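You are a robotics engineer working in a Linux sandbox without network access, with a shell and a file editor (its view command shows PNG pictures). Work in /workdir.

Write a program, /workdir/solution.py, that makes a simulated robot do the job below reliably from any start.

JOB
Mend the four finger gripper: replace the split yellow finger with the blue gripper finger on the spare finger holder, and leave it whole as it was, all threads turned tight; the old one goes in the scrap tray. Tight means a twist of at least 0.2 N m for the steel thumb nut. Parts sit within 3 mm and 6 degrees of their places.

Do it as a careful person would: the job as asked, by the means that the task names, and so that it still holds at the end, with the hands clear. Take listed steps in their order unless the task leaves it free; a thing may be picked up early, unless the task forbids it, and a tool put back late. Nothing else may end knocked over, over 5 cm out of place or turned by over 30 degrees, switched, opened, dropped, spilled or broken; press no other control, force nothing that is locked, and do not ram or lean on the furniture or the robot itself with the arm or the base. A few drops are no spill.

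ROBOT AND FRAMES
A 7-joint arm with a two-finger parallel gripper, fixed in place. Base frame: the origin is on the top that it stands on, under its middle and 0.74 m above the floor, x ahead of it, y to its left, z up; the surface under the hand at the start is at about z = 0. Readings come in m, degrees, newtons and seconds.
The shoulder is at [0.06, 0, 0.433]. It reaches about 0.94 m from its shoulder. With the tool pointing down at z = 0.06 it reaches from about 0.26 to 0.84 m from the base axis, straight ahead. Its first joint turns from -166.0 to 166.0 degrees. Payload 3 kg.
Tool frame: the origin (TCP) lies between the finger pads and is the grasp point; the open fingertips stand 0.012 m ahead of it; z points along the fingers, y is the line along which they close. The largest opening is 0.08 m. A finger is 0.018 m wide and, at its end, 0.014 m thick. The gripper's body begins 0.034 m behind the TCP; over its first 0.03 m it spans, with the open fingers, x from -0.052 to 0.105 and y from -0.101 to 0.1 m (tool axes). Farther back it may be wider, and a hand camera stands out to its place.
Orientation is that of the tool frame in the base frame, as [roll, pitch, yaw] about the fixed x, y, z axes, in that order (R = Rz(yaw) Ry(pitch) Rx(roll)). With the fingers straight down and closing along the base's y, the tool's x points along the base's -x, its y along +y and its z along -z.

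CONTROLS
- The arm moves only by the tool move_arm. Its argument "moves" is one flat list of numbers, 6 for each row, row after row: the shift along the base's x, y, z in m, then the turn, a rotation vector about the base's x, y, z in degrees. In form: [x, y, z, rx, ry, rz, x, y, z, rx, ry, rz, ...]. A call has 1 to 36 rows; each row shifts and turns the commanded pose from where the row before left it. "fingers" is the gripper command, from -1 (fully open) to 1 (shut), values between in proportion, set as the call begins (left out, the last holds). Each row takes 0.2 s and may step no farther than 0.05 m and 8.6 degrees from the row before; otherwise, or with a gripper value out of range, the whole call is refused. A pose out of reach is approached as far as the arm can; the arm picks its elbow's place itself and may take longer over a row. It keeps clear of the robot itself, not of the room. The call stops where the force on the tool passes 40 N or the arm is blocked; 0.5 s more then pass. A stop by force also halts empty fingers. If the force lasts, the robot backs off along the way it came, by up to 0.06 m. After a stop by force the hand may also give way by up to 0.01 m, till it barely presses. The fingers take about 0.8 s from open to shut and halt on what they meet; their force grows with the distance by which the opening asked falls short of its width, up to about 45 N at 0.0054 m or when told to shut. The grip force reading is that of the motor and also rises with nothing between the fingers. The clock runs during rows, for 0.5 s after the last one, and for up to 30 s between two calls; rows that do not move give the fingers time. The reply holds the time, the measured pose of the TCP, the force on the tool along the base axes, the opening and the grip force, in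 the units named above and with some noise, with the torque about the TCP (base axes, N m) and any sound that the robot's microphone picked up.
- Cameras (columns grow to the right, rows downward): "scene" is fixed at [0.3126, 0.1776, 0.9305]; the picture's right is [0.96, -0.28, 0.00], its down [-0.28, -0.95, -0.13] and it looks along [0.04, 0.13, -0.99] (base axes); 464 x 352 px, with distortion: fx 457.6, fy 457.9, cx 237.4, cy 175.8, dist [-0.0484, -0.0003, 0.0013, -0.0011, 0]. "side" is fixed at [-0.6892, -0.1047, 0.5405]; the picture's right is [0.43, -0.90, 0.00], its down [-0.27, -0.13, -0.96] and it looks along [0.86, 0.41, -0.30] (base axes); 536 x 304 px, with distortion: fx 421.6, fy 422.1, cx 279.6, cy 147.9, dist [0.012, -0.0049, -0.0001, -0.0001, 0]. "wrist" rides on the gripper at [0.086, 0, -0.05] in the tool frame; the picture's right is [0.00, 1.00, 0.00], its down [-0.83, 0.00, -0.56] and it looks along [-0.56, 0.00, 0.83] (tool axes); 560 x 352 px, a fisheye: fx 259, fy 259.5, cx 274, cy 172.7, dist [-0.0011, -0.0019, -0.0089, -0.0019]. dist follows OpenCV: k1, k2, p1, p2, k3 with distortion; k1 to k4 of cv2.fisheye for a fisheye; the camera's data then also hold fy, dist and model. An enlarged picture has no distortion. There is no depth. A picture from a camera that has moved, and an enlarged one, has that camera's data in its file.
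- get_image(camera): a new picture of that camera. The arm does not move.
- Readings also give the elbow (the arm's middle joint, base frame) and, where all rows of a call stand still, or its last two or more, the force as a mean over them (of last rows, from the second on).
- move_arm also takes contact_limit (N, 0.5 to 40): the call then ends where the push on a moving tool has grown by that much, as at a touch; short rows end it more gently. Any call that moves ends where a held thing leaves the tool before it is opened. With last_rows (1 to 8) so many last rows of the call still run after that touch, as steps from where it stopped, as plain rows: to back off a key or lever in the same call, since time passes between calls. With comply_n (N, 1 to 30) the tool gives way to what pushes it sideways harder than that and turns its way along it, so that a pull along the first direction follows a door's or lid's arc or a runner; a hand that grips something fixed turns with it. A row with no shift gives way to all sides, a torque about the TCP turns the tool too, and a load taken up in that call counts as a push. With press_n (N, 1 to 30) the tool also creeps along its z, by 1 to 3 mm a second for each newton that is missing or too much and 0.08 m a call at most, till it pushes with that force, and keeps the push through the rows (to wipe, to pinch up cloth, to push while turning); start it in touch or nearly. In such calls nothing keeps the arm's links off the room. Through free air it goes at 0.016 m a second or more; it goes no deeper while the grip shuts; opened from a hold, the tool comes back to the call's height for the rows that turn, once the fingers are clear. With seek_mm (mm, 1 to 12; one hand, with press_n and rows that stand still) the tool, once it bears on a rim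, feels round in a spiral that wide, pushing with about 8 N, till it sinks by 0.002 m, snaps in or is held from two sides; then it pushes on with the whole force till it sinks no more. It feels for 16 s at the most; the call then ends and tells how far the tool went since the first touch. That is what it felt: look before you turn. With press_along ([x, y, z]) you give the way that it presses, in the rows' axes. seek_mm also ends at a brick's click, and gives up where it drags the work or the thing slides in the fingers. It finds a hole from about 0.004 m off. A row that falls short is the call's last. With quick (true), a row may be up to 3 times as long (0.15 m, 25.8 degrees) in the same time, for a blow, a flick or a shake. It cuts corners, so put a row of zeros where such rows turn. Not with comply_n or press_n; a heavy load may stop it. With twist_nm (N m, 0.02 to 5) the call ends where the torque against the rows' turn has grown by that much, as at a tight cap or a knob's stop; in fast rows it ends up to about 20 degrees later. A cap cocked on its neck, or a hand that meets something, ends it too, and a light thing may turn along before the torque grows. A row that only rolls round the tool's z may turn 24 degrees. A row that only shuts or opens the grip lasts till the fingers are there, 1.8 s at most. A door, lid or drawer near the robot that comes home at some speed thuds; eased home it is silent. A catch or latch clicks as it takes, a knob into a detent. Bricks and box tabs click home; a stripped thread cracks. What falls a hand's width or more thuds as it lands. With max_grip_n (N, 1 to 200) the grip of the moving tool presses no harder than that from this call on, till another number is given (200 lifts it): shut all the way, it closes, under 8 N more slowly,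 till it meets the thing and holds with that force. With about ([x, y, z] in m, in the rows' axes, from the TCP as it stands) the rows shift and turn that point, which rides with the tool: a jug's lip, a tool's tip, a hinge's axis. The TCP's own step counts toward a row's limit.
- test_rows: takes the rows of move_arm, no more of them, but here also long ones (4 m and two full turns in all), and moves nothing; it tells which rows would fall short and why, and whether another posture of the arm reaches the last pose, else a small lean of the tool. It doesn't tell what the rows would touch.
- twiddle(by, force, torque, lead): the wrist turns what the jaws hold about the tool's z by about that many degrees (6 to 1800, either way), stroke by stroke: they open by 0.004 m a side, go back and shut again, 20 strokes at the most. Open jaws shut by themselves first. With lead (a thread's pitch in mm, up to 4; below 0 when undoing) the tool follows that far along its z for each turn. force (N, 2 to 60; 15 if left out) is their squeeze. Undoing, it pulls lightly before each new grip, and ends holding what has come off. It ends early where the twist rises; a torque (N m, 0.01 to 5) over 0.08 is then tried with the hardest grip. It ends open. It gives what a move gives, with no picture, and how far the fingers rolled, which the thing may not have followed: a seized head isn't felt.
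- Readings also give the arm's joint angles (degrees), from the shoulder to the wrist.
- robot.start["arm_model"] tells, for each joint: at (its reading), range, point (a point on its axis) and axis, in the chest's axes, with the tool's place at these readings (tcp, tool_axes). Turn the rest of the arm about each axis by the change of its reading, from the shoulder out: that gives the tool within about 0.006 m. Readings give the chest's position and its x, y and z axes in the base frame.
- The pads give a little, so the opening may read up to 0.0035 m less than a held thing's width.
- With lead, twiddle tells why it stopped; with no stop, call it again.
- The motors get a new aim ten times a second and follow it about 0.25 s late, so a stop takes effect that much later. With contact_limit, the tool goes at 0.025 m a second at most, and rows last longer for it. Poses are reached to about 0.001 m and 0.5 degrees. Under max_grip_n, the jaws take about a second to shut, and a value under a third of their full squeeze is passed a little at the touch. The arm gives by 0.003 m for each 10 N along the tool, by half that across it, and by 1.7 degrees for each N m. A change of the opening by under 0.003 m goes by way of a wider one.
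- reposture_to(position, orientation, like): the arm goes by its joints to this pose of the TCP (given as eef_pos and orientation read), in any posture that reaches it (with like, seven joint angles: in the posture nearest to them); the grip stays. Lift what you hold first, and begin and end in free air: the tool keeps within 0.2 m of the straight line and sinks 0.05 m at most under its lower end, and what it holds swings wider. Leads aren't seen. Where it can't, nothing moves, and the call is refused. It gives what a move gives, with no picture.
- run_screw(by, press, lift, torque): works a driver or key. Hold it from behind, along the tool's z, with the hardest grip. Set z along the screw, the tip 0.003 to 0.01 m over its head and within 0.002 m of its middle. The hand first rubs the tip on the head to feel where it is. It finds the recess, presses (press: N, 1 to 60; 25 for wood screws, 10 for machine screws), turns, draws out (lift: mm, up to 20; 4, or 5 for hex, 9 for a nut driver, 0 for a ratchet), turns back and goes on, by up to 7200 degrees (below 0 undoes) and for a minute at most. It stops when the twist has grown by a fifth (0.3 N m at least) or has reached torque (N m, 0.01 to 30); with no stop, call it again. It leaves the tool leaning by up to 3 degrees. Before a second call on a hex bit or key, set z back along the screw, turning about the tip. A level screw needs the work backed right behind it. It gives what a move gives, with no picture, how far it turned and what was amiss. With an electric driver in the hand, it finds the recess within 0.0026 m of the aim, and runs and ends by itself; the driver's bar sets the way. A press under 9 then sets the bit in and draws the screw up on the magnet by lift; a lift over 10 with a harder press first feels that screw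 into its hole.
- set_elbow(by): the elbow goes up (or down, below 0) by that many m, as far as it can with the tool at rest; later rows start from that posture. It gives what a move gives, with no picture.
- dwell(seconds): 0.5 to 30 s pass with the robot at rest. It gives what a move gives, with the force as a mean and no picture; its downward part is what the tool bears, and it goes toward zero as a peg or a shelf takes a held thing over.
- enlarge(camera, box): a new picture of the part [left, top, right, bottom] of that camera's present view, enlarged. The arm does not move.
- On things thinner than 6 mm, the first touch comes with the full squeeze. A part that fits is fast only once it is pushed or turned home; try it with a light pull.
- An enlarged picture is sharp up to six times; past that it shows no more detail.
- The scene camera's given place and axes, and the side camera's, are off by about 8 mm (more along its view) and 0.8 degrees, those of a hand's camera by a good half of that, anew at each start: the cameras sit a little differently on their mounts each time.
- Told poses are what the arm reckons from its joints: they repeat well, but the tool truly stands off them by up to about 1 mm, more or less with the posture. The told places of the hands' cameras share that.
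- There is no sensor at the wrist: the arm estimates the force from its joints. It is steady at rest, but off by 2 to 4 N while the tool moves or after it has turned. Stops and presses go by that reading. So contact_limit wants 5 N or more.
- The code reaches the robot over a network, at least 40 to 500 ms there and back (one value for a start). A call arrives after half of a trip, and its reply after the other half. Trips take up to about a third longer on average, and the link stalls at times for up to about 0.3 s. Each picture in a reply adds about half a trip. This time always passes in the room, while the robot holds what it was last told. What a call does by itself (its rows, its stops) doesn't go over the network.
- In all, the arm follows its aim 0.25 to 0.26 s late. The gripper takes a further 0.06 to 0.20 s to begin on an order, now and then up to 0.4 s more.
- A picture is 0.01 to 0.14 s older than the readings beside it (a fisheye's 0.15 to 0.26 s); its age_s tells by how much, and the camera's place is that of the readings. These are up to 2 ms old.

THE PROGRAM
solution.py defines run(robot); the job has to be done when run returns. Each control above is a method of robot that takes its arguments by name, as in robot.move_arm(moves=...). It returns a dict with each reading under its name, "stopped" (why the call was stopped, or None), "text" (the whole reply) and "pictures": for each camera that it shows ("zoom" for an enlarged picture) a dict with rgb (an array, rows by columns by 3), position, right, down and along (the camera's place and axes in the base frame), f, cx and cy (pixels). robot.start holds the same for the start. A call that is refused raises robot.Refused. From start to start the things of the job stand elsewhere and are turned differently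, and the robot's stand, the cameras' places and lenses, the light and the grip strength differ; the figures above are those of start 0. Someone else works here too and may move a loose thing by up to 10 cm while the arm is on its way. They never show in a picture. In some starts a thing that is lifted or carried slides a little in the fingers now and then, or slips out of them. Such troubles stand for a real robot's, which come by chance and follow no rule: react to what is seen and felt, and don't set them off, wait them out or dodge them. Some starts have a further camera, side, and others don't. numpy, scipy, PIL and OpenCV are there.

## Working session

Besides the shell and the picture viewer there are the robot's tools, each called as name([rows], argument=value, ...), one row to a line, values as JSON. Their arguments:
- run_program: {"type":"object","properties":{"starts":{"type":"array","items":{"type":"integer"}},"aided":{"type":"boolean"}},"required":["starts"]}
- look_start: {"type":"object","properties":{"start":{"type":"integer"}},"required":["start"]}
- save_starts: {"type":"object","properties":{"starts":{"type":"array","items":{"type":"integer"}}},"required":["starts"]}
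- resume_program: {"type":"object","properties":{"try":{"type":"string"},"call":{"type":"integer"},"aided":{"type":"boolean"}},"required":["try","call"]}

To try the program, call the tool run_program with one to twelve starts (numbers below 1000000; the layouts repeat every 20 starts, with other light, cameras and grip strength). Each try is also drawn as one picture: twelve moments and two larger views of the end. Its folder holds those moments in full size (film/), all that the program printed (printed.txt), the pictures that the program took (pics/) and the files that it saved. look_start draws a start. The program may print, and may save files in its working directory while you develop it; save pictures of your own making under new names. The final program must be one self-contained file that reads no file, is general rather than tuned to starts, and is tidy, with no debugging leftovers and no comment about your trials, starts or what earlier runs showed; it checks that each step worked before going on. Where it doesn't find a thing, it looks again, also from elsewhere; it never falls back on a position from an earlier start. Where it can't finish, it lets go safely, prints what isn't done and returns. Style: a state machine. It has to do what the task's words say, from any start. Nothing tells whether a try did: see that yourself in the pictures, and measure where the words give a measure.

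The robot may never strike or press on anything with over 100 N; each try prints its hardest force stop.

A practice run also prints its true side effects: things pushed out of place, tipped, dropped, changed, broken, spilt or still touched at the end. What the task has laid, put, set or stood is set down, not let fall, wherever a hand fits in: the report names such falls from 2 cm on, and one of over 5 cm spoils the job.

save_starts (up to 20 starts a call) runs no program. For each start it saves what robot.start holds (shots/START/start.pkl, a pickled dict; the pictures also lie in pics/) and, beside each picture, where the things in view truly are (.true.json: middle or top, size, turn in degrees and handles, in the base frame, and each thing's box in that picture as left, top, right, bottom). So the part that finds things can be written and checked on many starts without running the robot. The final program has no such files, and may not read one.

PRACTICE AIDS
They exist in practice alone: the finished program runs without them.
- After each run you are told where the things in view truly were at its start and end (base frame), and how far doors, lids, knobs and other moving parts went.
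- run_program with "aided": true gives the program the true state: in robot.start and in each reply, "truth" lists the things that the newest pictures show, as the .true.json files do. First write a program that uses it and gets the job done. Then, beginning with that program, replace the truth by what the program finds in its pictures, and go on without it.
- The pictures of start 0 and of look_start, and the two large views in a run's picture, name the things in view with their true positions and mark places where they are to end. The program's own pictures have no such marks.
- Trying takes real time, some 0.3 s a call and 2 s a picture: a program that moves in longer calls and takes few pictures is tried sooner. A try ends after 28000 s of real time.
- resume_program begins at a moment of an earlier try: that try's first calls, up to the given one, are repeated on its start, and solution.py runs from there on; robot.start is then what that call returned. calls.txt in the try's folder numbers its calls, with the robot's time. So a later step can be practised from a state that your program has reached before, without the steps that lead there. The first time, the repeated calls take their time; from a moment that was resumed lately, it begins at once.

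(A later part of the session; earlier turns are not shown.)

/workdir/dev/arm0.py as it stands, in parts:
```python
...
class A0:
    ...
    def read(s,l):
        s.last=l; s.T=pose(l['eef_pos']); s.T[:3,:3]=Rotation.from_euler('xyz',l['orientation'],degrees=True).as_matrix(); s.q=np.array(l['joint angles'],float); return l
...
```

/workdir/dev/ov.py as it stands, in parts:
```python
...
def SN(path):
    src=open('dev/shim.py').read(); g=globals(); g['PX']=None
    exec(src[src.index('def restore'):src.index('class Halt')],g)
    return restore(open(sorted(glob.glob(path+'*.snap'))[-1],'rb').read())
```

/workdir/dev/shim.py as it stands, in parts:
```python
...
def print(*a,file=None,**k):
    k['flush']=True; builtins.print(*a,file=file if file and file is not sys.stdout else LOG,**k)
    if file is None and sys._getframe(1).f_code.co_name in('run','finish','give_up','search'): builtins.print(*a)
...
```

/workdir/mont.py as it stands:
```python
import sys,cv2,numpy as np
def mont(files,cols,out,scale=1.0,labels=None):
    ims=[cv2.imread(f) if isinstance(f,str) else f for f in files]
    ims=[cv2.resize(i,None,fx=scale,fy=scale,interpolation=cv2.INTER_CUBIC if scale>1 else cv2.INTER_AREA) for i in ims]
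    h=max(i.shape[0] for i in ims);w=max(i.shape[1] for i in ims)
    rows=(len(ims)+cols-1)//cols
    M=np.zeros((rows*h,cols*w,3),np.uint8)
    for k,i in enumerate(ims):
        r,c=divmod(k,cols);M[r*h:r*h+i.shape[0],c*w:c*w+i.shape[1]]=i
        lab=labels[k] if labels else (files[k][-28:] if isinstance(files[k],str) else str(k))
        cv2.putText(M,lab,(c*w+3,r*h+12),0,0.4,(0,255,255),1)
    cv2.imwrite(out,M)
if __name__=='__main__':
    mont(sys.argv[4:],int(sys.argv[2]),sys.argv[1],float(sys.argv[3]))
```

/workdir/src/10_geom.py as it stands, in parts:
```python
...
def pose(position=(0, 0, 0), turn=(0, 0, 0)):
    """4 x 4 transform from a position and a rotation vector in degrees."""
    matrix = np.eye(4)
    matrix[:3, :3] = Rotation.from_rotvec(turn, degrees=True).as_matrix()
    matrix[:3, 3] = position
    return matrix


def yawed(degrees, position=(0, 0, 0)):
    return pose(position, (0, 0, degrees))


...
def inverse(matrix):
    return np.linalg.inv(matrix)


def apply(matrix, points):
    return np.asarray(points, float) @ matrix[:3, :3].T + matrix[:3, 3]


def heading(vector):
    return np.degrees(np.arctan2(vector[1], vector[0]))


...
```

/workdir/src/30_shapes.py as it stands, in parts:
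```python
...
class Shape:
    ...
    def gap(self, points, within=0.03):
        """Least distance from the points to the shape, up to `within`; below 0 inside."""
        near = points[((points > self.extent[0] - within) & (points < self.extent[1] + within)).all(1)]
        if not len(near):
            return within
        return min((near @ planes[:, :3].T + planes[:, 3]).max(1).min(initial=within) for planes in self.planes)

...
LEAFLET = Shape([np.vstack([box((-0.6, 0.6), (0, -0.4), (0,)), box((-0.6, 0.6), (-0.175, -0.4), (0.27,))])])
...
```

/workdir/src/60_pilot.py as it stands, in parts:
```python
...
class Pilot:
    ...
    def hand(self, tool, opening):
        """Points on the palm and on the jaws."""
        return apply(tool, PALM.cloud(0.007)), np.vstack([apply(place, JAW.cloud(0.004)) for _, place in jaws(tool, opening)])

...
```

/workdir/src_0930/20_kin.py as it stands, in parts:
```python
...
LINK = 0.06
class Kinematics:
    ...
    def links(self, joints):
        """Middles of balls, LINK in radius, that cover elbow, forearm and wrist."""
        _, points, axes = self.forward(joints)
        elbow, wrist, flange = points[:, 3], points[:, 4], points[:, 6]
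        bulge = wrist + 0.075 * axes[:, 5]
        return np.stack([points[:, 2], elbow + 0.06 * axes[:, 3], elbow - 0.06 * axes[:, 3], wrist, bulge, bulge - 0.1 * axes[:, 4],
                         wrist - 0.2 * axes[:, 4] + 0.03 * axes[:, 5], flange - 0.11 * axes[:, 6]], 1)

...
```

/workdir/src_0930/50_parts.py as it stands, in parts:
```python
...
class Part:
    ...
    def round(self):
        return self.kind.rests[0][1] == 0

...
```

run_program(starts=[320,321,322,326,327,328,334,335,336,337,338,339])

```text
start 320: the program ran to its end; ended at 2277 s after 1244 calls; force stops 0; side effects: none; picture: runs/048_start320/film.png
truly, at the start (base frame, m): blue gripper finger middle [0.262, 0.318, 0.115], turned 135.0 degrees; blue gripper finger middle [0.244, 0.136, 0.049], turned -9.0 degrees; blue gripper finger middle [0.297, 0.283, 0.115], turned -45.0 degrees; blue gripper finger middle [0.269, 0.255, 0.115], turned -45.0 degrees; retainer plate middle [0.265, 0.286, 0.076], turned -135.0 degrees; red spacer middle [0.313, 0.334, 0.085], turned -135.0 degrees; red spacer middle [0.217, 0.238, 0.085], turned -135.0 degrees; steel thumb nut middle [0.313, 0.334, 0.097], turned -135.0 degrees; steel thumb nut middle [0.217, 0.238, 0.097], turned -135.0 degrees; split yellow finger middle [0.233, 0.29, 0.115], turned 135.0 degrees; mend scrap top [0.393, 0.389, 0.004], turned 142.0 degrees
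truly, at the end (base frame, m): blue gripper finger middle [0.262, 0.318, 0.115], turned 135.0 degrees; blue gripper finger middle [0.234, 0.29, 0.115], turned 134.0 degrees; blue gripper finger middle [0.297, 0.282, 0.115], turned -45.0 degrees; blue gripper finger middle [0.269, 0.254, 0.115], turned -45.0 degrees; retainer plate middle [0.266, 0.286, 0.076], turned -135.0 degrees; red spacer middle [0.314, 0.334, 0.085], turned -114.0 degrees; red spacer middle [0.218, 0.238, 0.085], turned -8.0 degrees; steel thumb nut middle [0.313, 0.334, 0.097], turned -107.0 degrees; steel thumb nut middle [0.217, 0.238, 0.097], turned 154.0 degrees; split yellow finger middle [0.396, 0.389, 0.053], turned 137.0 degrees; mend scrap top [0.393, 0.389, 0.004], turned 142.0 degrees; scrap tray middle [0.393, 0.389, 0.015], turned 142.0 degrees; gripper leaflet middle [0.464, 0.142, 0.133], turned -138.0 degrees; stock carton middle [0.689, 0.286, 0.035], turned -138.0 degrees; stock carton middle [0.733, 0.33, 0.025], turned -133.0 degrees
carry: the part slipped out of the jaws
carry: the part slipped out of the jaws
Done: the spare finger is in, both nuts are tight and the split finger is in the scrap tray.

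start 321: the program ran to its end; ended at 1702 s after 919 calls; force stops 0; side effects: none; picture: runs/048_start321/film.png
truly, at the start (base frame, m): blue gripper finger middle [0.332, 0.247, 0.115], turned 135.0 degrees; blue gripper finger middle [0.207, 0.304, 0.049], turned 178.0 degrees; blue gripper finger middle [0.368, 0.212, 0.115], turned -45.0 degrees; blue gripper finger middle [0.339, 0.184, 0.115], turned -45.0 degrees; retainer plate middle [0.336, 0.216, 0.076], turned -135.0 degrees; red spacer middle [0.384, 0.264, 0.085], turned -135.0 degrees; red spacer middle [0.288, 0.168, 0.085], turned -135.0 degrees; steel thumb nut middle [0.384, 0.264, 0.097], turned -135.0 degrees; steel thumb nut middle [0.288, 0.168, 0.097], turned -135.0 degrees; split yellow finger middle [0.304, 0.219, 0.115], turned 135.0 degrees; mend scrap top [0.555, 0.407, 0.004], turned -135.0 degrees; scrap tray middle [0.555, 0.407, 0.015], turned -135.0 degrees
truly, at the end (base frame, m): blue gripper finger middle [0.333, 0.247, 0.115], turned 135.0 degrees; blue gripper finger middle [0.304, 0.219, 0.115], turned 135.0 degrees; blue gripper finger middle [0.368, 0.212, 0.115], turned -45.0 degrees; blue gripper finger middle [0.34, 0.184, 0.115], turned -45.0 degrees; retainer plate middle [0.336, 0.215, 0.076], turned -135.0 degrees; red spacer middle [0.385, 0.263, 0.085], turned -135.0 degrees; red spacer middle [0.288, 0.167, 0.085], turned -111.0 degrees; steel thumb nut middle [0.384, 0.264, 0.097], turned 171.0 degrees; steel thumb nut middle [0.288, 0.168, 0.097], turned 171.0 degrees; split yellow finger middle [0.555, 0.406, 0.053], turned 136.0 degrees; mend scrap top [0.555, 0.407, 0.004], turned -135.0 degrees; scrap tray middle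 [0.555, 0.407, 0.015], turned -135.0 degrees; stock carton middle [0.76, 0.216, 0.035], turned -138.0 degrees; stock carton middle [0.804, 0.26, 0.025], turned -133.0 degrees; stock carton middle [0.848, 0.303, 0.03], turned -135.0 degrees; stock carton middle [0.892, 0.347, 0.035], turned -137.0 degrees
Done: the spare finger is in, both nuts are tight and the split finger is in the scrap tray.

start 322: the program ran to its end; ended at 1797 s after 883 calls; force stops 0; side effects: none; picture: runs/048_start322/film.png
truly, at the start (base frame, m): blue gripper finger middle [0.403, 0.318, 0.115], turned 135.0 degrees; blue gripper finger middle [0.193, 0.271, 0.049], turned -39.0 degrees; blue gripper finger middle [0.438, 0.283, 0.115], turned -45.0 degrees; blue gripper finger middle [0.41, 0.255, 0.115], turned -45.0 degrees; retainer plate middle [0.407, 0.286, 0.076], turned -135.0 degrees; red spacer middle [0.455, 0.334, 0.085], turned -135.0 degrees; red spacer middle [0.359, 0.238, 0.085], turned -135.0 degrees; steel thumb nut middle [0.455, 0.334, 0.097], turned -135.0 degrees; steel thumb nut middle [0.359, 0.238, 0.097], turned -135.0 degrees; split yellow finger middle [0.375, 0.29, 0.115], turned 135.0 degrees; mend scrap top [0.626, 0.477, 0.004], turned -135.0 degrees
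truly, at the end (base frame, m): blue gripper finger middle [0.403, 0.318, 0.115], turned 135.0 degrees; blue gripper finger middle [0.375, 0.29, 0.115], turned 134.0 degrees; blue gripper finger middle [0.439, 0.283, 0.115], turned -45.0 degrees; blue gripper finger middle [0.41, 0.255, 0.115], turned -45.0 degrees; retainer plate middle [0.407, 0.286, 0.076], turned -135.0 degrees; red spacer middle [0.455, 0.334, 0.085], turned -143.0 degrees; red spacer middle [0.359, 0.238, 0.085], turned -136.0 degrees; steel thumb nut middle [0.455, 0.334, 0.097], turned 158.0 degrees; steel thumb nut middle [0.359, 0.238, 0.097], turned 141.0 degrees; split yellow finger middle [0.627, 0.479, 0.053], turned 135.0 degrees; mend scrap top [0.626, 0.478, 0.004], turned -135.0 degrees; scrap tray middle [0.626, 0.478, 0.015], turned -135.0 degrees; stock carton middle [0.831, 0.286, 0.035], turned -138.0 degrees; gripper leaflet middle [0.566, 0.142, 0.133], turned -143.0 degrees; stock carton middle [0.875, 0.33, 0.025], turned -133.0 degrees; stock carton middle [0.919, 0.374, 0.03], turned -135.0 degrees
Done: the spare finger is in, both nuts are tight and the split finger is in the scrap tray.

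start 326: the program ran to its end; ended at 2816 s after 1925 calls; force stops 0; side effects: none; picture: runs/048_start326/film.png
truly, at the start (base frame, m): blue gripper finger middle [0.332, 0.318, 0.115], turned 135.0 degrees; blue gripper finger middle [0.143, 0.3, 0.049], turned -67.0 degrees; blue gripper finger middle [0.368, 0.283, 0.115], turned -45.0 degrees; blue gripper finger middle [0.339, 0.255, 0.115], turned -45.0 degrees; retainer plate middle [0.336, 0.286, 0.076], turned -135.0 degrees; red spacer middle [0.384, 0.334, 0.085], turned -135.0 degrees; red spacer middle [0.288, 0.238, 0.085], turned -135.0 degrees; steel thumb nut middle [0.384, 0.334, 0.097], turned -135.0 degrees; steel thumb nut middle [0.288, 0.238, 0.097], turned -135.0 degrees; split yellow finger middle [0.304, 0.29, 0.115], turned 135.0 degrees; mend scrap top [0.416, 0.395, 0.004], turned 152.0 degrees; gripper leaflet middle [0.535, 0.143, 0.133], turned -133.0 degrees; scrap tray middle [0.416, 0.395, 0.015], turned 152.0 degrees; stock carton middle [0.336, -0.138, 0.03], turned -134.0 degrees
truly, at the end (base frame, m): blue gripper finger middle [0.333, 0.318, 0.115], turned 135.0 degrees; blue gripper finger middle [0.304, 0.289, 0.115], turned 135.0 degrees; blue gripper finger middle [0.368, 0.283, 0.115], turned -45.0 degrees; blue gripper finger middle [0.34, 0.254, 0.115], turned -45.0 degrees; retainer plate middle [0.337, 0.286, 0.076], turned -135.0 degrees; red spacer middle [0.385, 0.334, 0.085], turned -107.0 degrees; red spacer middle [0.288, 0.238, 0.085], turned -136.0 degrees; steel thumb nut middle [0.384, 0.334, 0.097], turned -158.0 degrees; steel thumb nut middle [0.288, 0.238, 0.097], turned 2.0 degrees; split yellow finger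 middle [0.416, 0.393, 0.053], turned 105.0 degrees; mend scrap top [0.416, 0.395, 0.004], turned 152.0 degrees; scrap tray middle [0.416, 0.395, 0.015], turned 152.0 degrees; gripper leaflet middle [0.535, 0.143, 0.133], turned -133.0 degrees
Done: the spare finger is in, both nuts are tight and the split finger is in the scrap tray.

start 327: the program ran to its end; ended at 1981 s after 1116 calls; force stops 0; side effects: none; picture: runs/048_start327/film.png
truly, at the start (base frame, m): blue gripper finger middle [0.368, 0.283, 0.115], turned 135.0 degrees; blue gripper finger middle [0.222, 0.254, 0.049], turned -160.0 degrees; blue gripper finger middle [0.403, 0.247, 0.115], turned -45.0 degrees; blue gripper finger middle [0.375, 0.219, 0.115], turned -45.0 degrees; retainer plate middle [0.371, 0.251, 0.076], turned -135.0 degrees; red spacer middle [0.419, 0.299, 0.085], turned -135.0 degrees; red spacer middle [0.323, 0.203, 0.085], turned -135.0 degrees; steel thumb nut middle [0.419, 0.299, 0.097], turned -135.0 degrees; steel thumb nut middle [0.323, 0.203, 0.097], turned -135.0 degrees; split yellow finger middle [0.339, 0.255, 0.115], turned 135.0 degrees; mend scrap top [0.482, 0.371, 0.004], turned -4.0 degrees; gripper leaflet middle [0.547, 0.096, 0.133], turned -134.0 degrees; stock carton middle [0.371, -0.173, 0.03], turned -134.0 degrees; stock carton middle [0.327, -0.217, 0.035], turned -136.0 degrees
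truly, at the end (base frame, m): blue gripper finger middle [0.368, 0.283, 0.115], turned 135.0 degrees; blue gripper finger middle [0.34, 0.254, 0.115], turned 136.0 degrees; blue gripper finger middle [0.403, 0.247, 0.115], turned -45.0 degrees; blue gripper finger middle [0.375, 0.219, 0.115], turned -45.0 degrees; retainer plate middle [0.372, 0.25, 0.076], turned -135.0 degrees; red spacer middle [0.323, 0.202, 0.085], turned -136.0 degrees; steel thumb nut middle [0.419, 0.299, 0.097], turned -170.0 degrees; steel thumb nut middle [0.323, 0.203, 0.097], turned -136.0 degrees; split yellow finger middle [0.483, 0.371, 0.053], turned 135.0 degrees; mend scrap top [0.482, 0.371, 0.004], turned -4.0 degrees; scrap tray middle [0.482, 0.371, 0.015], turned -4.0 degrees; gripper leaflet middle [0.547, 0.096, 0.133], turned -134.0 degrees; stock carton middle [0.795, 0.251, 0.035], turned -138.0 degrees
insert: the spare blue finger does not go in
carry: the part slipped out of the jaws
Done: the spare finger is in, both nuts are tight and the split finger is in the scrap tray.

start 328: the program ran to its end; ended at 1699 s after 906 calls; force stops 0; side effects: none; picture: runs/048_start328/film.png
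truly, at the start (base frame, m): blue gripper finger middle [0.368, 0.354, 0.115], turned 135.0 degrees; blue gripper finger middle [0.523, 0.401, 0.049], turned 12.0 degrees; blue gripper finger middle [0.403, 0.318, 0.115], turned -45.0 degrees; blue gripper finger middle [0.375, 0.29, 0.115], turned -45.0 degrees; retainer plate middle [0.371, 0.322, 0.076], turned -135.0 degrees; red spacer middle [0.419, 0.37, 0.085], turned -135.0 degrees; red spacer middle [0.323, 0.274, 0.085], turned -135.0 degrees; steel thumb nut middle [0.419, 0.37, 0.097], turned -135.0 degrees; steel thumb nut middle [0.323, 0.274, 0.097], turned -135.0 degrees; split yellow finger middle [0.339, 0.325, 0.115], turned 135.0 degrees; mend scrap top [0.59, 0.513, 0.004], turned -135.0 degrees; gripper leaflet middle [0.52, 0.141, 0.133], turned -134.0 degrees; spare finger holder middle [0.131, 0.223, 0.007], turned -135.0 degrees
truly, at the end (base frame, m): blue gripper finger middle [0.368, 0.354, 0.115], turned 135.0 degrees; blue gripper finger middle [0.339, 0.325, 0.115], turned 135.0 degrees; blue gripper finger middle [0.403, 0.318, 0.115], turned -45.0 degrees; blue gripper finger middle [0.375, 0.29, 0.115], turned -45.0 degrees; retainer plate middle [0.371, 0.321, 0.076], turned -135.0 degrees; red spacer middle [0.42, 0.369, 0.085], turned -161.0 degrees; red spacer middle [0.323, 0.273, 0.085], turned -140.0 degrees; steel thumb nut middle [0.419, 0.37, 0.097], turned -121.0 degrees; steel thumb nut middle [0.323, 0.274, 0.097], turned 114.0 degrees; split yellow finger middle [0.592, 0.511, 0.053], turned 136.0 degrees; mend scrap top [0.59, 0.513, 0.004], turned -135.0 degrees; scrap tray middle [0.59, 0.513, 0.015], turned -135.0 degrees; stock carton middle [0.795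, 0.322, 0.035], turned -138.0 degrees; stock carton middle [0.839, 0.366, 0.025], turned -133.0 degrees; gripper leaflet middle [0.52, 0.141, 0.133], turned -134.0 degrees; stock carton middle [0.883, 0.409, 0.03], turned -135.0 degrees
Done: the spare finger is in, both nuts are tight and the split finger is in the scrap tray.

start 334: the program ran to its end; ended at 2172 s after 935 calls; force stops 0; side effects: none; picture: runs/048_start334/film.png
truly, at the start (base frame, m): blue gripper finger middle [0.332, 0.247, 0.115], turned 135.0 degrees; blue gripper finger middle [0.274, 0.358, 0.049], turned -47.0 degrees; blue gripper finger middle [0.368, 0.212, 0.115], turned -45.0 degrees; blue gripper finger middle [0.339, 0.184, 0.115], turned -45.0 degrees; retainer plate middle [0.336, 0.216, 0.076], turned -135.0 degrees; red spacer middle [0.384, 0.264, 0.085], turned -135.0 degrees; red spacer middle [0.288, 0.168, 0.085], turned -135.0 degrees; steel thumb nut middle [0.384, 0.264, 0.097], turned -135.0 degrees; steel thumb nut middle [0.288, 0.168, 0.097], turned -135.0 degrees; split yellow finger middle [0.304, 0.219, 0.115], turned 135.0 degrees; mend scrap top [0.555, 0.407, 0.004], turned -135.0 degrees; scrap tray middle [0.555, 0.407, 0.015], turned -135.0 degrees; gripper leaflet middle [0.464, 0.038, 0.133], turned -136.0 degrees
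truly, at the end (base frame, m): blue gripper finger middle [0.333, 0.247, 0.115], turned 135.0 degrees; blue gripper finger middle [0.304, 0.219, 0.115], turned 135.0 degrees; blue gripper finger middle [0.368, 0.212, 0.115], turned -45.0 degrees; blue gripper finger middle [0.339, 0.184, 0.115], turned -45.0 degrees; retainer plate middle [0.336, 0.215, 0.076], turned -135.0 degrees; red spacer middle [0.385, 0.263, 0.085], turned -136.0 degrees; red spacer middle [0.288, 0.167, 0.085], turned -137.0 degrees; steel thumb nut middle [0.384, 0.264, 0.097], turned 155.0 degrees; steel thumb nut middle [0.288, 0.168, 0.097], turned -140.0 degrees; split yellow finger middle [0.557, 0.407, 0.053], turned 136.0 degrees; mend scrap top [0.555, 0.407, 0.004], turned -135.0 degrees; scrap tray middle [0.555, 0.407, 0.015], turned -135.0 degrees; stock carton middle [0.76, 0.216, 0.035], turned -138.0 degrees; stock carton middle [0.804, 0.26, 0.025], turned -133.0 degrees; gripper leaflet middle [0.464, 0.038, 0.133], turned -136.0 degrees; stock carton middle [0.848, 0.303, 0.03], turned -135.0 degrees
reach: the arm fell short of its aim
Done: the spare finger is in, both nuts are tight and the split finger is in the scrap tray.

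start 335: the program ran to its end; ended at 1741 s after 962 calls; force stops 0; side effects: none; picture: runs/048_start335/film.png
truly, at the start (base frame, m): blue gripper finger middle [0.368, 0.354, 0.115], turned 135.0 degrees; blue gripper finger middle [0.201, 0.307, 0.049], turned 93.0 degrees; blue gripper finger middle [0.403, 0.318, 0.115], turned -45.0 degrees; blue gripper finger middle [0.375, 0.29, 0.115], turned -45.0 degrees; retainer plate middle [0.371, 0.322, 0.076], turned -135.0 degrees; red spacer middle [0.419, 0.37, 0.085], turned -135.0 degrees; red spacer middle [0.323, 0.274, 0.085], turned -135.0 degrees; steel thumb nut middle [0.419, 0.37, 0.097], turned -135.0 degrees; steel thumb nut middle [0.323, 0.274, 0.097], turned -135.0 degrees; split yellow finger middle [0.339, 0.325, 0.115], turned 135.0 degrees; mend scrap top [0.59, 0.513, 0.004], turned -135.0 degrees; spare finger holder middle [0.131, 0.223, 0.007], turned -135.0 degrees
truly, at the end (base frame, m): blue gripper finger middle [0.368, 0.353, 0.115], turned 135.0 degrees; blue gripper finger middle [0.34, 0.326, 0.115], turned 135.0 degrees; blue gripper finger middle [0.403, 0.318, 0.115], turned -45.0 degrees; blue gripper finger middle [0.375, 0.29, 0.115], turned -45.0 degrees; retainer plate middle [0.372, 0.321, 0.076], turned -135.0 degrees; red spacer middle [0.42, 0.369, 0.085], turned -136.0 degrees; red spacer middle [0.324, 0.273, 0.085], turned -135.0 degrees; steel thumb nut middle [0.419, 0.37, 0.097], turned 163.0 degrees; steel thumb nut middle [0.323, 0.274, 0.097], turned -59.0 degrees; split yellow finger middle [0.591, 0.513, 0.053], turned 136.0 degrees; mend scrap top [0.591, 0.513, 0.004], turned -135.0 degrees; scrap tray middle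 [0.591, 0.513, 0.015], turned -135.0 degrees; stock carton middle [0.795, 0.322, 0.035], turned -138.0 degrees; stock carton middle [0.839, 0.366, 0.025], turned -133.0 degrees; stock carton middle [0.883, 0.409, 0.03], turned -135.0 degrees; stock carton middle [0.927, 0.453, 0.035], turned -137.0 degrees
Done: the spare finger is in, both nuts are tight and the split finger is in the scrap tray.

start 336: the program ran to its end; ended at 1832 s after 981 calls; force stops 0; side effects: none; picture: runs/048_start336/film.png
truly, at the start (base frame, m): blue gripper finger middle [0.332, 0.389, 0.115], turned 135.0 degrees; blue gripper finger middle [0.378, 0.283, 0.049], turned -26.0 degrees; blue gripper finger middle [0.368, 0.354, 0.115], turned -45.0 degrees; blue gripper finger middle [0.339, 0.325, 0.115], turned -45.0 degrees; retainer plate middle [0.336, 0.357, 0.076], turned -135.0 degrees; red spacer middle [0.384, 0.405, 0.085], turned -135.0 degrees; red spacer middle [0.288, 0.309, 0.085], turned -135.0 degrees; steel thumb nut middle [0.384, 0.405, 0.097], turned -135.0 degrees; steel thumb nut middle [0.288, 0.309, 0.097], turned -135.0 degrees; split yellow finger middle [0.304, 0.361, 0.115], turned 135.0 degrees; mend scrap top [0.555, 0.548, 0.004], turned -135.0 degrees; gripper leaflet middle [0.488, 0.198, 0.133], turned -134.0 degrees; scrap tray middle [0.555, 0.548, 0.015], turned -135.0 degrees; stock carton middle [0.76, 0.357, 0.035], turned -138.0 degrees
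truly, at the end (base frame, m): blue gripper finger middle [0.332, 0.389, 0.115], turned 135.0 degrees; blue gripper finger middle [0.304, 0.361, 0.115], turned 136.0 degrees; blue gripper finger middle [0.368, 0.354, 0.115], turned -45.0 degrees; blue gripper finger middle [0.34, 0.325, 0.115], turned -45.0 degrees; retainer plate middle [0.337, 0.357, 0.076], turned -135.0 degrees; red spacer middle [0.384, 0.404, 0.085], turned -144.0 degrees; red spacer middle [0.288, 0.309, 0.085], turned -94.0 degrees; steel thumb nut middle [0.384, 0.405, 0.097], turned -110.0 degrees; steel thumb nut middle [0.288, 0.309, 0.097], turned 127.0 degrees; split yellow finger middle [0.557, 0.548, 0.053], turned 136.0 degrees; mend scrap top [0.555, 0.548, 0.004], turned -135.0 degrees; scrap tray middle [0.555, 0.548, 0.015], turned -135.0 degrees; stock carton middle [0.76, 0.357, 0.035], turned -138.0 degrees; gripper leaflet middle [0.488, 0.198, 0.133], turned -134.0 degrees; stock carton middle [0.804, 0.401, 0.025], turned -133.0 degrees; stock carton middle [0.848, 0.445, 0.03], turned -135.0 degrees
set_down: the part slipped out of the jaws
Done: the spare finger is in, both nuts are tight and the split finger is in the scrap tray.

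start 337: the program ran to its end; ended at 2051 s after 1080 calls; force stops 0; side effects: none; picture: runs/048_start337/film.png
truly, at the start (base frame, m): blue gripper finger middle [0.368, 0.354, 0.115], turned 135.0 degrees; blue gripper finger middle [0.213, 0.343, 0.049], turned -17.0 degrees; blue gripper finger middle [0.403, 0.318, 0.115], turned -45.0 degrees; blue gripper finger middle [0.375, 0.29, 0.115], turned -45.0 degrees; retainer plate middle [0.371, 0.322, 0.076], turned -135.0 degrees; red spacer middle [0.419, 0.37, 0.085], turned -135.0 degrees; red spacer middle [0.323, 0.274, 0.085], turned -135.0 degrees; steel thumb nut middle [0.419, 0.37, 0.097], turned -135.0 degrees; steel thumb nut middle [0.323, 0.274, 0.097], turned -135.0 degrees; split yellow finger middle [0.339, 0.325, 0.115], turned 135.0 degrees; mend scrap top [0.59, 0.513, 0.004], turned -135.0 degrees; spare finger holder middle [0.131, 0.223, 0.007], turned -135.0 degrees
truly, at the end (base frame, m): blue gripper finger middle [0.368, 0.354, 0.115], turned 135.0 degrees; blue gripper finger middle [0.34, 0.325, 0.115], turned 134.0 degrees; blue gripper finger middle [0.403, 0.318, 0.115], turned -45.0 degrees; blue gripper finger middle [0.375, 0.29, 0.115], turned -45.0 degrees; retainer plate middle [0.371, 0.321, 0.076], turned -135.0 degrees; red spacer middle [0.419, 0.369, 0.085], turned -146.0 degrees; red spacer middle [0.324, 0.273, 0.085], turned -135.0 degrees; steel thumb nut middle [0.419, 0.37, 0.097], turned 175.0 degrees; steel thumb nut middle [0.323, 0.274, 0.097], turned -165.0 degrees; split yellow finger middle [0.592, 0.51, 0.053], turned 136.0 degrees; mend scrap top [0.59, 0.513, 0.004], turned -135.0 degrees; scrap tray middle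 [0.59, 0.513, 0.015], turned -135.0 degrees; stock carton middle [0.795, 0.322, 0.035], turned -138.0 degrees; gripper leaflet middle [0.548, 0.166, 0.133], turned -130.0 degrees; stock carton middle [0.839, 0.366, 0.025], turned -133.0 degrees; stock carton middle [0.883, 0.409, 0.03], turned -135.0 degrees
Done: the spare finger is in, both nuts are tight and the split finger is in the scrap tray.

start 338: the program ran to its end; ended at 2218 s after 963 calls; force stops 0; side effects: none; picture: runs/048_start338/film.png
truly, at the start (base frame, m): blue gripper finger middle [0.332, 0.318, 0.115], turned 135.0 degrees; blue gripper finger middle [0.296, 0.415, 0.049], turned 74.0 degrees; blue gripper finger middle [0.368, 0.283, 0.115], turned -45.0 degrees; blue gripper finger middle [0.339, 0.255, 0.115], turned -45.0 degrees; retainer plate middle [0.336, 0.286, 0.076], turned -135.0 degrees; red spacer middle [0.384, 0.334, 0.085], turned -135.0 degrees; red spacer middle [0.288, 0.238, 0.085], turned -135.0 degrees; steel thumb nut middle [0.384, 0.334, 0.097], turned -135.0 degrees; steel thumb nut middle [0.288, 0.238, 0.097], turned -135.0 degrees; split yellow finger middle [0.304, 0.29, 0.115], turned 135.0 degrees; mend scrap top [0.555, 0.477, 0.004], turned -135.0 degrees; scrap tray middle [0.555, 0.477, 0.015], turned -135.0 degrees
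truly, at the end (base frame, m): blue gripper finger middle [0.333, 0.318, 0.115], turned 135.0 degrees; blue gripper finger middle [0.304, 0.29, 0.115], turned 135.0 degrees; blue gripper finger middle [0.368, 0.283, 0.115], turned -45.0 degrees; blue gripper finger middle [0.34, 0.254, 0.115], turned -45.0 degrees; retainer plate middle [0.336, 0.286, 0.076], turned -135.0 degrees; red spacer middle [0.384, 0.334, 0.085], turned -137.0 degrees; red spacer middle [0.288, 0.238, 0.085], turned -71.0 degrees; steel thumb nut middle [0.384, 0.334, 0.097], turned -140.0 degrees; steel thumb nut middle [0.288, 0.238, 0.097], turned 105.0 degrees; split yellow finger middle [0.557, 0.479, 0.053], turned 135.0 degrees; mend scrap top [0.556, 0.478, 0.004], turned -135.0 degrees; scrap tray middle [0.556, 0.478, 0.015], turned -135.0 degrees; gripper leaflet middle [0.498, 0.156, 0.133], turned -137.0 degrees; stock carton middle [0.76, 0.286, 0.035], turned -138.0 degrees; stock carton middle [0.804, 0.33, 0.025], turned -133.0 degrees; stock carton middle [0.848, 0.374, 0.03], turned -135.0 degrees
Done: the spare finger is in, both nuts are tight and the split finger is in the scrap tray.

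start 339: the program ran to its end; ended at 933 s after 456 calls; force stops 0; side effects: none; picture: runs/048_start339/film.png
truly, at the start (base frame, m): blue gripper finger middle [0.368, 0.354, 0.115], turned 135.0 degrees; blue gripper finger middle [0.306, 0.153, 0.049], turned -153.0 degrees; blue gripper finger middle [0.403, 0.318, 0.115], turned -45.0 degrees; blue gripper finger middle [0.375, 0.29, 0.115], turned -45.0 degrees; retainer plate middle [0.371, 0.322, 0.076], turned -135.0 degrees; red spacer middle [0.323, 0.274, 0.085], turned -135.0 degrees; steel thumb nut middle [0.419, 0.37, 0.097], turned -135.0 degrees; steel thumb nut middle [0.323, 0.274, 0.097], turned -135.0 degrees; split yellow finger middle [0.339, 0.325, 0.115], turned 135.0 degrees; mend scrap top [0.489, 0.436, 0.004], turned -39.0 degrees; gripper leaflet middle [0.526, 0.158, 0.133], turned -130.0 degrees; scrap tray middle [0.489, 0.436, 0.015], turned -39.0 degrees; spare finger holder middle [0.131, 0.223, 0.007], turned -135.0 degrees
truly, at the end (base frame, m): blue gripper finger middle [0.367, 0.354, 0.115], turned 135.0 degrees; blue gripper finger middle [0.306, 0.153, 0.049], turned -153.0 degrees; blue gripper finger middle [0.403, 0.318, 0.115], turned -45.0 degrees; blue gripper finger middle [0.375, 0.29, 0.115], turned -45.0 degrees; retainer plate middle [0.286, 0.435, 0.004], turned -134.0 degrees; red spacer middle [0.569, 0.519, 0.005], turned -134.0 degrees; red spacer middle [0.244, 0.223, 0.005], turned 165.0 degrees; steel thumb nut middle [0.414, 0.534, 0.008], turned -121.0 degrees; steel thumb nut middle [0.173, 0.321, 0.008], turned -107.0 degrees; split yellow finger middle [0.39, 0.404, 0.011], turned -7.0 degrees; mend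 scrap top [0.489, 0.436, 0.004], turned -39.0 degrees; gripper leaflet middle [0.532, 0.148, 0.133], turned -131.0 degrees; scrap tray middle [0.489, 0.436, 0.015], turned -39.0 degrees; spare finger holder middle [0.131, 0.223, 0.007], turned -135.0 degrees
reach: the jaws met something on their way round the far spacer
carry: the part slipped out of the jaws
reach: the arm has no way to get there
reach: the arm has no way to get there
reach: the arm has no way to get there
reach: the arm has no way to get there
reach: the arm has no way to get there
reach: the arm has no way to get there
reach: the arm has no way to get there
reach: the arm has no way to get there
reach: the arm has no way to get there
reach: the arm has no way to get there
reach: the arm has no way to get there
halted
```

```bash
cd /workdir && grep -v "^   fit\|^   swing" runs/048_start339/log.txt | head -70 | cut -c1-170; grep -c . runs/048_start326/log.txt; grep "^\[" runs/048_start326/log.txt | awk '{print $1,$4,$5,$6,$7}' | tr '\n' ';' | cut -c1-3000
```

```text
[0 t0 cpu0] survey  
[27 t51 cpu6] search  
   recognise scrap tray [30, 33] [501.8 432.5  15. ] 1.88 [489.7 434.6  -0. ] yaw 141.4 tilt 0.5
[33 t67 cpu7] search  
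   recognise spare blue finger [37, 40] [313.6 149.3  49. ] 1.71 [305.5 152.6   0.2] yaw -159.5 tilt 0.2
[40 t88 cpu10] reach far thumb nut 
[47 t110 cpu17] loosen far thumb nut 
[148 t329 cpu18] lift far thumb nut 
[151 t333 cpu18] carry far thumb nut 
[154 t339 cpu19] set_down far thumb nut -> [413.5 533.8   7.5] yaw 45.0 tilt 0.0
   touch 159 at [413.8 534.6  18.5] for 11.7 set_down
[159 t348 cpu19] release far thumb nut 
[164 t354 cpu19] reach near thumb nut 
[171 t373 cpu24] loosen near thumb nut 
[272 t595 cpu25] lift near thumb nut 
[275 t598 cpu25] carry near thumb nut 
[278 t605 cpu26] set_down near thumb nut -> [173.2 321.5   7.5] yaw 45.0 tilt 0.0
   touch 283 at [172.9 321.1  18.3] for 11.6 set_down
[283 t613 cpu27] release near thumb nut 
[288 t620 cpu27] reach near spacer 
[295 t645 cpu41] lift near spacer 
[298 t650 cpu41] carry near spacer 
[301 t657 cpu42] set_down near spacer -> [244.  222.6   5. ] yaw -15.0 tilt 0.0
   touch 306 at [244.  222.7  14.8] for 8.5 set_down
[306 t664 cpu42] release near spacer 
[311 t670 cpu43] reach far spacer 
   touch 318 at [419.1 370.8  95.9] for 94.7 reach
reach: the jaws met something on their way round the far spacer
[318 t711 cpu70] recover far spacer 
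[320 t719 cpu70] search  
   recognise far spacer [326, 329] [419.3 369.8  85.2] 1.34 [418.4 370.3  85.5] yaw 44.9 tilt 1.2
[329 t734 cpu72] reach far spacer 
[336 t757 cpu82] lift far spacer 
[339 t762 cpu82] carry far spacer 
[342 t769 cpu82] set_down far spacer -> [569.1 519.7   5. ] yaw 45.0 tilt 0.0
   touch 347 at [570.2 520.1  14.3] for 7.9 set_down
[347 t777 cpu82] release far spacer 
[352 t783 cpu82] reach retainer plate 
[359 t797 cpu84] lift retainer plate 
[396 t832 cpu85] carry retainer plate 
[397 t839 cpu85] set_down retainer plate -> [286.3 434.7   4. ] yaw 45.4 tilt 0.0
   touch 403 at [332.2 481.2  14.7] for 8.2 set_down
[403 t848 cpu85] release retainer plate 
[408 t854 cpu85] reach split yellow finger 
[415 t867 cpu86] lift split yellow finger 
[418 t872 cpu86] carry split yellow finger 
   sound 419 ['heard: thud']
carry: the part slipped out of the jaws
[419 t876 cpu86] recover split yellow finger 
[421 t878 cpu86] search  
   recognise split yellow finger [427, 430] [388.5 404.2  11.4] 1.65 [342.2 409.6  14.2] yaw -16.2 tilt 92.4
[430 t897 cpu88] inspect  
[436 t910 cpu88] reach split yellow finger 
reach: the arm has no way to get there
[436 t910 cpu88] recover split yellow finger 
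[438 t913 cpu88] reach split yellow finger 
reach: the arm has no way to get there
[438 t913 cpu88] recover split yellow finger 
[440 t915 cpu88] reach split yellow finger 
reach: the arm has no way to get there
[440 t915 cpu88] recover split yellow finger 
[442 t918 cpu88] reach split yellow finger 
reach: the arm has no way to get there
[442 t918 cpu89] recover split yellow finger 
[444 t920 cpu89] reach split yellow finger 
reach: the arm has no way to get there
[444 t920 cpu89] recover split yellow finger 
[446 t922 cpu89] reach split yellow finger 
reach: the arm has no way to get there
[446 t922 cpu89] recover split yellow finger 
1107
[0 survey   ;[27 search   ;[34 search   ;[41 reach far thumb nut;[48 loosen far thumb nut;[149 lift far thumb nut;[152 carry far thumb nut;[155 set_down far thumb nut;[160 release far thumb nut;[165 reach near thumb nut;[185 loosen near thumb nut;[286 lift near thumb nut;[289 carry near thumb nut;[292 set_down near thumb nut;[297 release near thumb nut;[302 reach near spacer ;[309 lift near spacer ;[312 carry near spacer ;[316 set_down near spacer ->;[321 release near spacer ;[326 reach far spacer ;[333 lift far spacer ;[336 carry far spacer ;[339 set_down far spacer ->;[344 release far spacer ;[349 reach retainer plate ;[356 lift retainer plate ;[394 carry retainer plate ;[395 set_down retainer plate ->;[401 release retainer plate ;[406 reach split yellow finger;[413 lift split yellow finger;[416 carry split yellow finger;[420 set_down split yellow finger;[425 release split yellow finger;[430 reach spare blue finger;[907 lift spare blue finger;[910 carry spare blue finger;[913 set_down spare blue finger;[918 release spare blue finger;[923 reach spare blue finger;[948 lift spare blue finger;[951 carry spare blue finger;[966 insert spare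 blue finger;[977 release spare blue finger;[982 reach retainer plate ;[993 lift retainer plate ;[996 carry retainer plate ;[997 insert retainer plate ->;[1066 release retainer plate ;[1071 reach far spacer ;[1081 lift far spacer ;[1084 carry far spacer ;[1085 insert far spacer ->;[1098 release far spacer ;[1103 reach near spacer ;[1113 lift near spacer ;[1116 carry near spacer ;[1118 insert near spacer ->;[1166 release near spacer ;[1171 reach near thumb nut;[1198 lift near thumb nut;[1201 carry near thumb nut;[1202 insert near thumb nut;[1213 tighten near thumb nut;[1326 reach far thumb nut;[1337 lift far thumb nut;[1340 carry far thumb nut;[1341 insert far thumb nut;[1351 tighten far thumb nut;[1461 inspect   ;[1471 finish   ;
```

View /workdir/runs/048_start339/film.png

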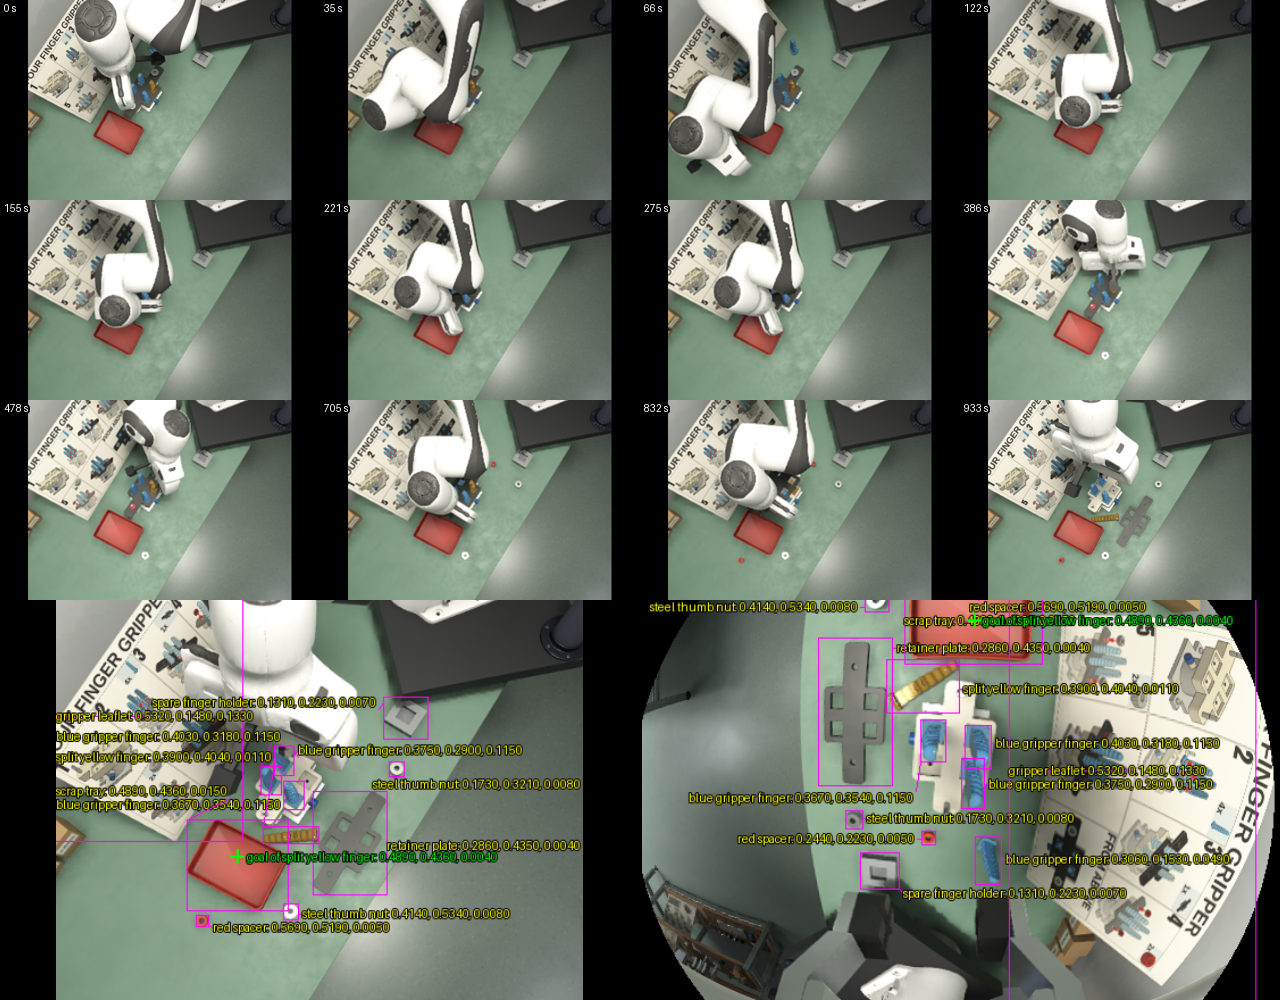

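```bash
cd /workdir && for s in 320 327 336 334; do echo "=== $s"; grep -v "^   fit\|^   swing" runs/048_start$s/log.txt | grep -B3 -A9 "^carry:\|^insert:\|^set_down:\|^reach:" | cut -c1-150; done; echo; awk '/^\[430/,/^\[907/' runs/048_start326/log.txt | cut -c1-150 | head -24;  awk '/^\[430/,/^\[907/' runs/048_start326/log.txt | grep -c refused
```

```text
=== 320
[775 t1322 cpu133] lift near spacer 
[778 t1326 cpu133] carry near spacer 
   sound 779 ['heard: thud']
carry: the part slipped out of the jaws
[779 t1334 cpu134] recover near spacer 
[781 t1338 cpu134] search  
   recognise near spacer [797, 800] [174.1 326.9  10.1] 1.63 [173.1 331.9   6. ] yaw -0.0 tilt 0.4
[800 t1365 cpu136] inspect  
[806 t1378 cpu136] reach near spacer 
[829 t1422 cpu153] lift near spacer 
[832 t1426 cpu153] carry near spacer 
[833 t1431 cpu153] insert near spacer -> [217.3 238.1  84.9] yaw 60.0 tilt 0.0
   touch 842 at [217.9 239.3 120.2] for 118.9 slide
--
[880 t1498 cpu165] lift near thumb nut 
[883 t1501 cpu165] carry near thumb nut 
   sound 884 ['heard: thud']
carry: the part slipped out of the jaws
[884 t1509 cpu165] recover near thumb nut 
[886 t1515 cpu165] search  
   recognise near thumb nut [905, 908] [191.4 339.6   7.5] 1.71 [191.  338.9   8.6] yaw 0.5 tilt 0.3
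[908 t1545 cpu167] inspect  
[914 t1558 cpu168] reach near thumb nut 
[924 t1602 cpu218] lift near thumb nut 
[927 t1606 cpu218] carry near thumb nut 
[930 t1615 cpu219] set_down near thumb nut -> [448.9 498.6   7.5] yaw -0.0 tilt 0.0
   touch 935 at [449.1 498.9  19.2] for 12.6 set_down
=== 327
   touch 585 at [342.6 255.7 150.3] for 146.9 slide
   touch 588 at [341.5 257.  150.2] for 147.3 slide
   touch 591 at [340.5 257.1 150.7] for 147.2 slide
insert: the spare blue finger does not go in
[591 t1049 cpu85] recover spare blue finger 
[592 t1052 cpu85] carry spare blue finger 
[593 t1054 cpu86] insert spare blue finger -> [339.7 254.3  65.7] yaw 135.1 tilt 0.0
   touch 603 at [340.8 254.3 150.1] for 146.1 slide
   touch 604 at [340.9 254.3 150.1] for 144.1 insert
[604 t1067 cpu86] release spare blue finger 
[609 t1072 cpu86] reach retainer plate 
[619 t1088 cpu87] lift retainer plate 
[622 t1092 cpu87] carry retainer plate 
carry: the part slipped out of the jaws
[623 t1094 cpu87] recover retainer plate 
[625 t1098 cpu87] search  
   recognise retainer plate [631, 634] [302.4 380.6   4. ] 1.79 [305.4 383.8   4.3] yaw 45.4 tilt 0.2
[634 t1114 cpu89] inspect  
[640 t1127 cpu90] reach retainer plate 
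[650 t1143 cpu92] lift retainer plate 
[653 t1148 cpu92] carry retainer plate 
[654 t1153 cpu92] insert retainer plate -> [371.4 251.1  75.7] yaw 45.1 tilt 0.0
   touch 723 at [416.8 296.9  87.1] for 81.2 insert
=== 336
[318 t694 cpu42] lift far spacer 
[321 t699 cpu42] carry far spacer 
[324 t704 cpu43] set_down far spacer -> [421.4 497.8   5. ] yaw 14.7 tilt 0.0
set_down: the part slipped out of the jaws
[327 t709 cpu43] recover far spacer 
[330 t720 cpu43] search  
   recognise far spacer [336, 339] [422.8 496.2  10.1] 1.50 [420.7 496.4   4.8] yaw -0.0 tilt 0.5
[339 t738 cpu44] inspect  
[345 t750 cpu45] reach retainer plate 
[352 t763 cpu47] lift retainer plate 
   touch 362 at [380.  402.2 114.9] for 116.2 slide
[390 t799 cpu48] carry retainer plate 
[391 t805 cpu48] set_down retainer plate -> [251.5 470.4   4. ] yaw 45.0 tilt 0.0
=== 334
   touch 289 at [207.4 371.4  17.5] for 10.8 set_down
[289 t740 cpu31] release near thumb nut 
[294 t748 cpu31] reach near spacer 
reach: the arm fell short of its aim
[295 t760 cpu39] recover near spacer 
   touch 297 at [185.5 202.3 149.5] for 210.0 recover
[297 t763 cpu39] reach near spacer 
[304 t787 cpu50] lift near spacer 
[307 t794 cpu50] carry near spacer 
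[310 t802 cpu51] set_down near spacer -> [165.8 328.5   5. ] yaw 45.1 tilt 0.0
   touch 315 at [165.3 328.5  15.4] for 9.2 set_down
[315 t813 cpu52] release near spacer 
[320 t821 cpu52] reach far spacer 

[430 t908 cpu58] reach spare blue finger 
   swing [ 10.   4.  40. 128. -15.  60.  42.] True
   swing [-11.  50. 104. 153. -99. 107. -64.] True
   refused [-21.  46.  95. 159. -95.  77. -64.] [-25.  50.  90. 162. -95.  67. -63.]
   swing [-30.  51.  85. 166. -95.  55. -63.] False
   refused [-23.  54. 110. 162. -96. 100. -63.] [-23.  62. 117. 164. -98. 114. -64.]
   swing [-23.  62. 117. 164. -98. 114. -64.] False
   refused [-23.  54. 110. 162. -96. 100. -63.] [ -24.   42.  115.  168. -104.   98.  -63.]
   swing [ -24.   42.  115.  168. -104.   98.  -63.] False
   refused [-23.  54. 110. 162. -96. 100. -63.] [ -24.   41.  115.  168. -104.   98.  -63.]
   swing [ -24.   41.  115.  168. -104.   98.  -63.] False
   refused [-23.  54. 110. 162. -96. 100. -63.] [ -24.   41.  115.  168. -104.   98.  -63.]
   swing [ -24.   41.  115.  168. -104.   98.  -63.] False
   refused [-23.  54. 110. 162. -96. 100. -63.] [ -24.   41.  115.  168. -104.   98.  -63.]
   swing [ -24.   41.  115.  168. -104.   98.  -63.] False
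   refused [-23.  54. 110. 162. -96. 100. -63.] [ -24.   41.  115.  168. -104.   98.  -63.]
   swing [ -24.   41.  115.  168. -104.   98.  -63.] False
   refused [-23.  54. 110. 162. -96. 100. -63.] [ -24.   41.  115.  168. -104.   98.  -63.]
   swing [ -24.   41.  115.  168. -104.   98.  -63.] False
   refused [-23.  54. 110. 162. -96. 100. -63.] [ -24.   41.  115.  168. -104.   98.  -63.]
   swing [ -24.   41.  115.  168. -104.   98.  -63.] False
   refused [-23.  54. 110. 162. -96. 100. -63.] [ -24.   41.  115.  168. -104.   98.  -63.]
   swing [ -24.   41.  115.  168. -104.   98.  -63.] False
   refused [-23.  54. 110. 162. -96. 100. -63.] [ -24.   41.  115.  168. -104.   98.  -63.]
453
```

```bash
cd /workdir && cat > t66.py <<'EOF'
exec(open('dev/ov.py').read())
import re,ast
def rows(d):
    for l in open(d+'/moves.txt'):
        m=re.match(r'(\d+) (\S+) (\w+) (\d+) (\{.*?\}) (\[.*?\]) (\[.*?\]) F (\[.*?\]) T (\[.*?\]) op (\S+) (\S+) j (\[.*?\])(.*)',l)
        if m:
            T=pose(eval(m[6])); T[:3,:3]=Rotation.from_euler('xyz',eval(m[7]),degrees=True).as_matrix()
            yield int(m[1]),m[3],T,np.array(eval(m[8])),np.array(eval(m[12]))
if __name__=='__main__':
  for d,lf in (('runs/048_start339',(0.526,0.158,-130)),):
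    job=SN(d+'/s0040_reach'); p=job.pilot; B=job.eyes.base
    LF=yawed(lf[2]+180,(*lf[:2],0))@pose((0,0.0965,0)); E=inverse(LF)@p.leaflet; print('estimated foot in true frame',E[:3,3],heading(E[:3,0]))
    out=[]
    for n,k,T,F,j in rows(d):
        palm=p.hand(T,0.04)[0]; q=apply(inverse(LF),palm); g=LEAFLET.gap(q); i=np.argmin(0.84*q[:,1]+0.54*q[:,2])
        balls=apply(inverse(LF),p.model.links(j[None]))[0]; bg=np.where(balls[:,2]<0.33,0.84*balls[:,1]+0.54*balls[:,2]-LINK,1)
        out.append((n,k,round(g,4),q[i].round(3),round(bg.min(),3),int(bg.argmin()),F))
    for o in sorted(out,key=lambda o:o[2])[:8]: print(o)
    for o in sorted(out,key=lambda o:o[4])[:5]: print(o)
EOF
python3 t66.py; ls runs/048_start339/film
```

```text
estimated foot in true frame [ 0.0146 -0.0178  0.    ] -0.20605797309140078
(348, 'move_arm', np.float64(0.0234), array([ 0.32 , -0.001,  0.045]), np.float64(0.136), 3, array([ 0.4, -0.3, -1.9]))
(347, 'move_arm', np.float64(0.0235), array([ 0.32 , -0.001,  0.045]), np.float64(0.136), 3, array([-1.2, -0.4, -1.5]))
(346, 'move_arm', np.float64(0.0237), array([ 0.32 , -0.001,  0.045]), np.float64(0.136), 3, array([-1.3,  1.7,  2. ]))
(345, 'move_arm', np.float64(0.0254), array([ 0.319, -0.001,  0.049]), np.float64(0.138), 3, array([ 0.5, -1.9, -0.4]))
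(1, 'move_arm', 0.03, array([0.051, 0.036, 0.384]), np.float64(1.0), 0, array([-0.5, -1.1, -0.1]))
(2, 'dwell', 0.03, array([0.051, 0.036, 0.384]), np.float64(1.0), 0, array([-0.4, -1. ,  0.6]))
(4, 'move_arm', 0.03, array([0.166, 0.086, 0.383]), np.float64(1.0), 0, array([ 0. , -1.8,  1.5]))
(5, 'dwell', 0.03, array([0.166, 0.086, 0.383]), np.float64(1.0), 0, array([-0.2, -2.1,  1.1]))
(180, 'move_arm', np.float64(0.03), array([-0.015,  0.03 ,  0.138]), np.float64(0.106), 4, array([ 2. , -1.8,  7.2]))
(174, 'move_arm', np.float64(0.03), array([-0.016,  0.031,  0.137]), np.float64(0.107), 4, array([2.7, 1.4, 1.2]))
(177, 'move_arm', np.float64(0.03), array([-0.016,  0.031,  0.137]), np.float64(0.107), 4, array([6.5, 0.1, 0.1]))
(183, 'move_arm', np.float64(0.03), array([-0.015,  0.031,  0.137]), np.float64(0.108), 4, array([-1.1, -0.3,  6.4]))
(186, 'move_arm', np.float64(0.03), array([-0.016,  0.031,  0.137]), np.float64(0.109), 4, array([2.8, 0.4, 1.3]))
00_0s.png
01_35s.png
02_66s.png
03_122s.png
04_155s.png
05_221s.png
06_275s.png
07_386s.png
08_478s.png
09_705s.png
10_832s.png
11_933s.png
```

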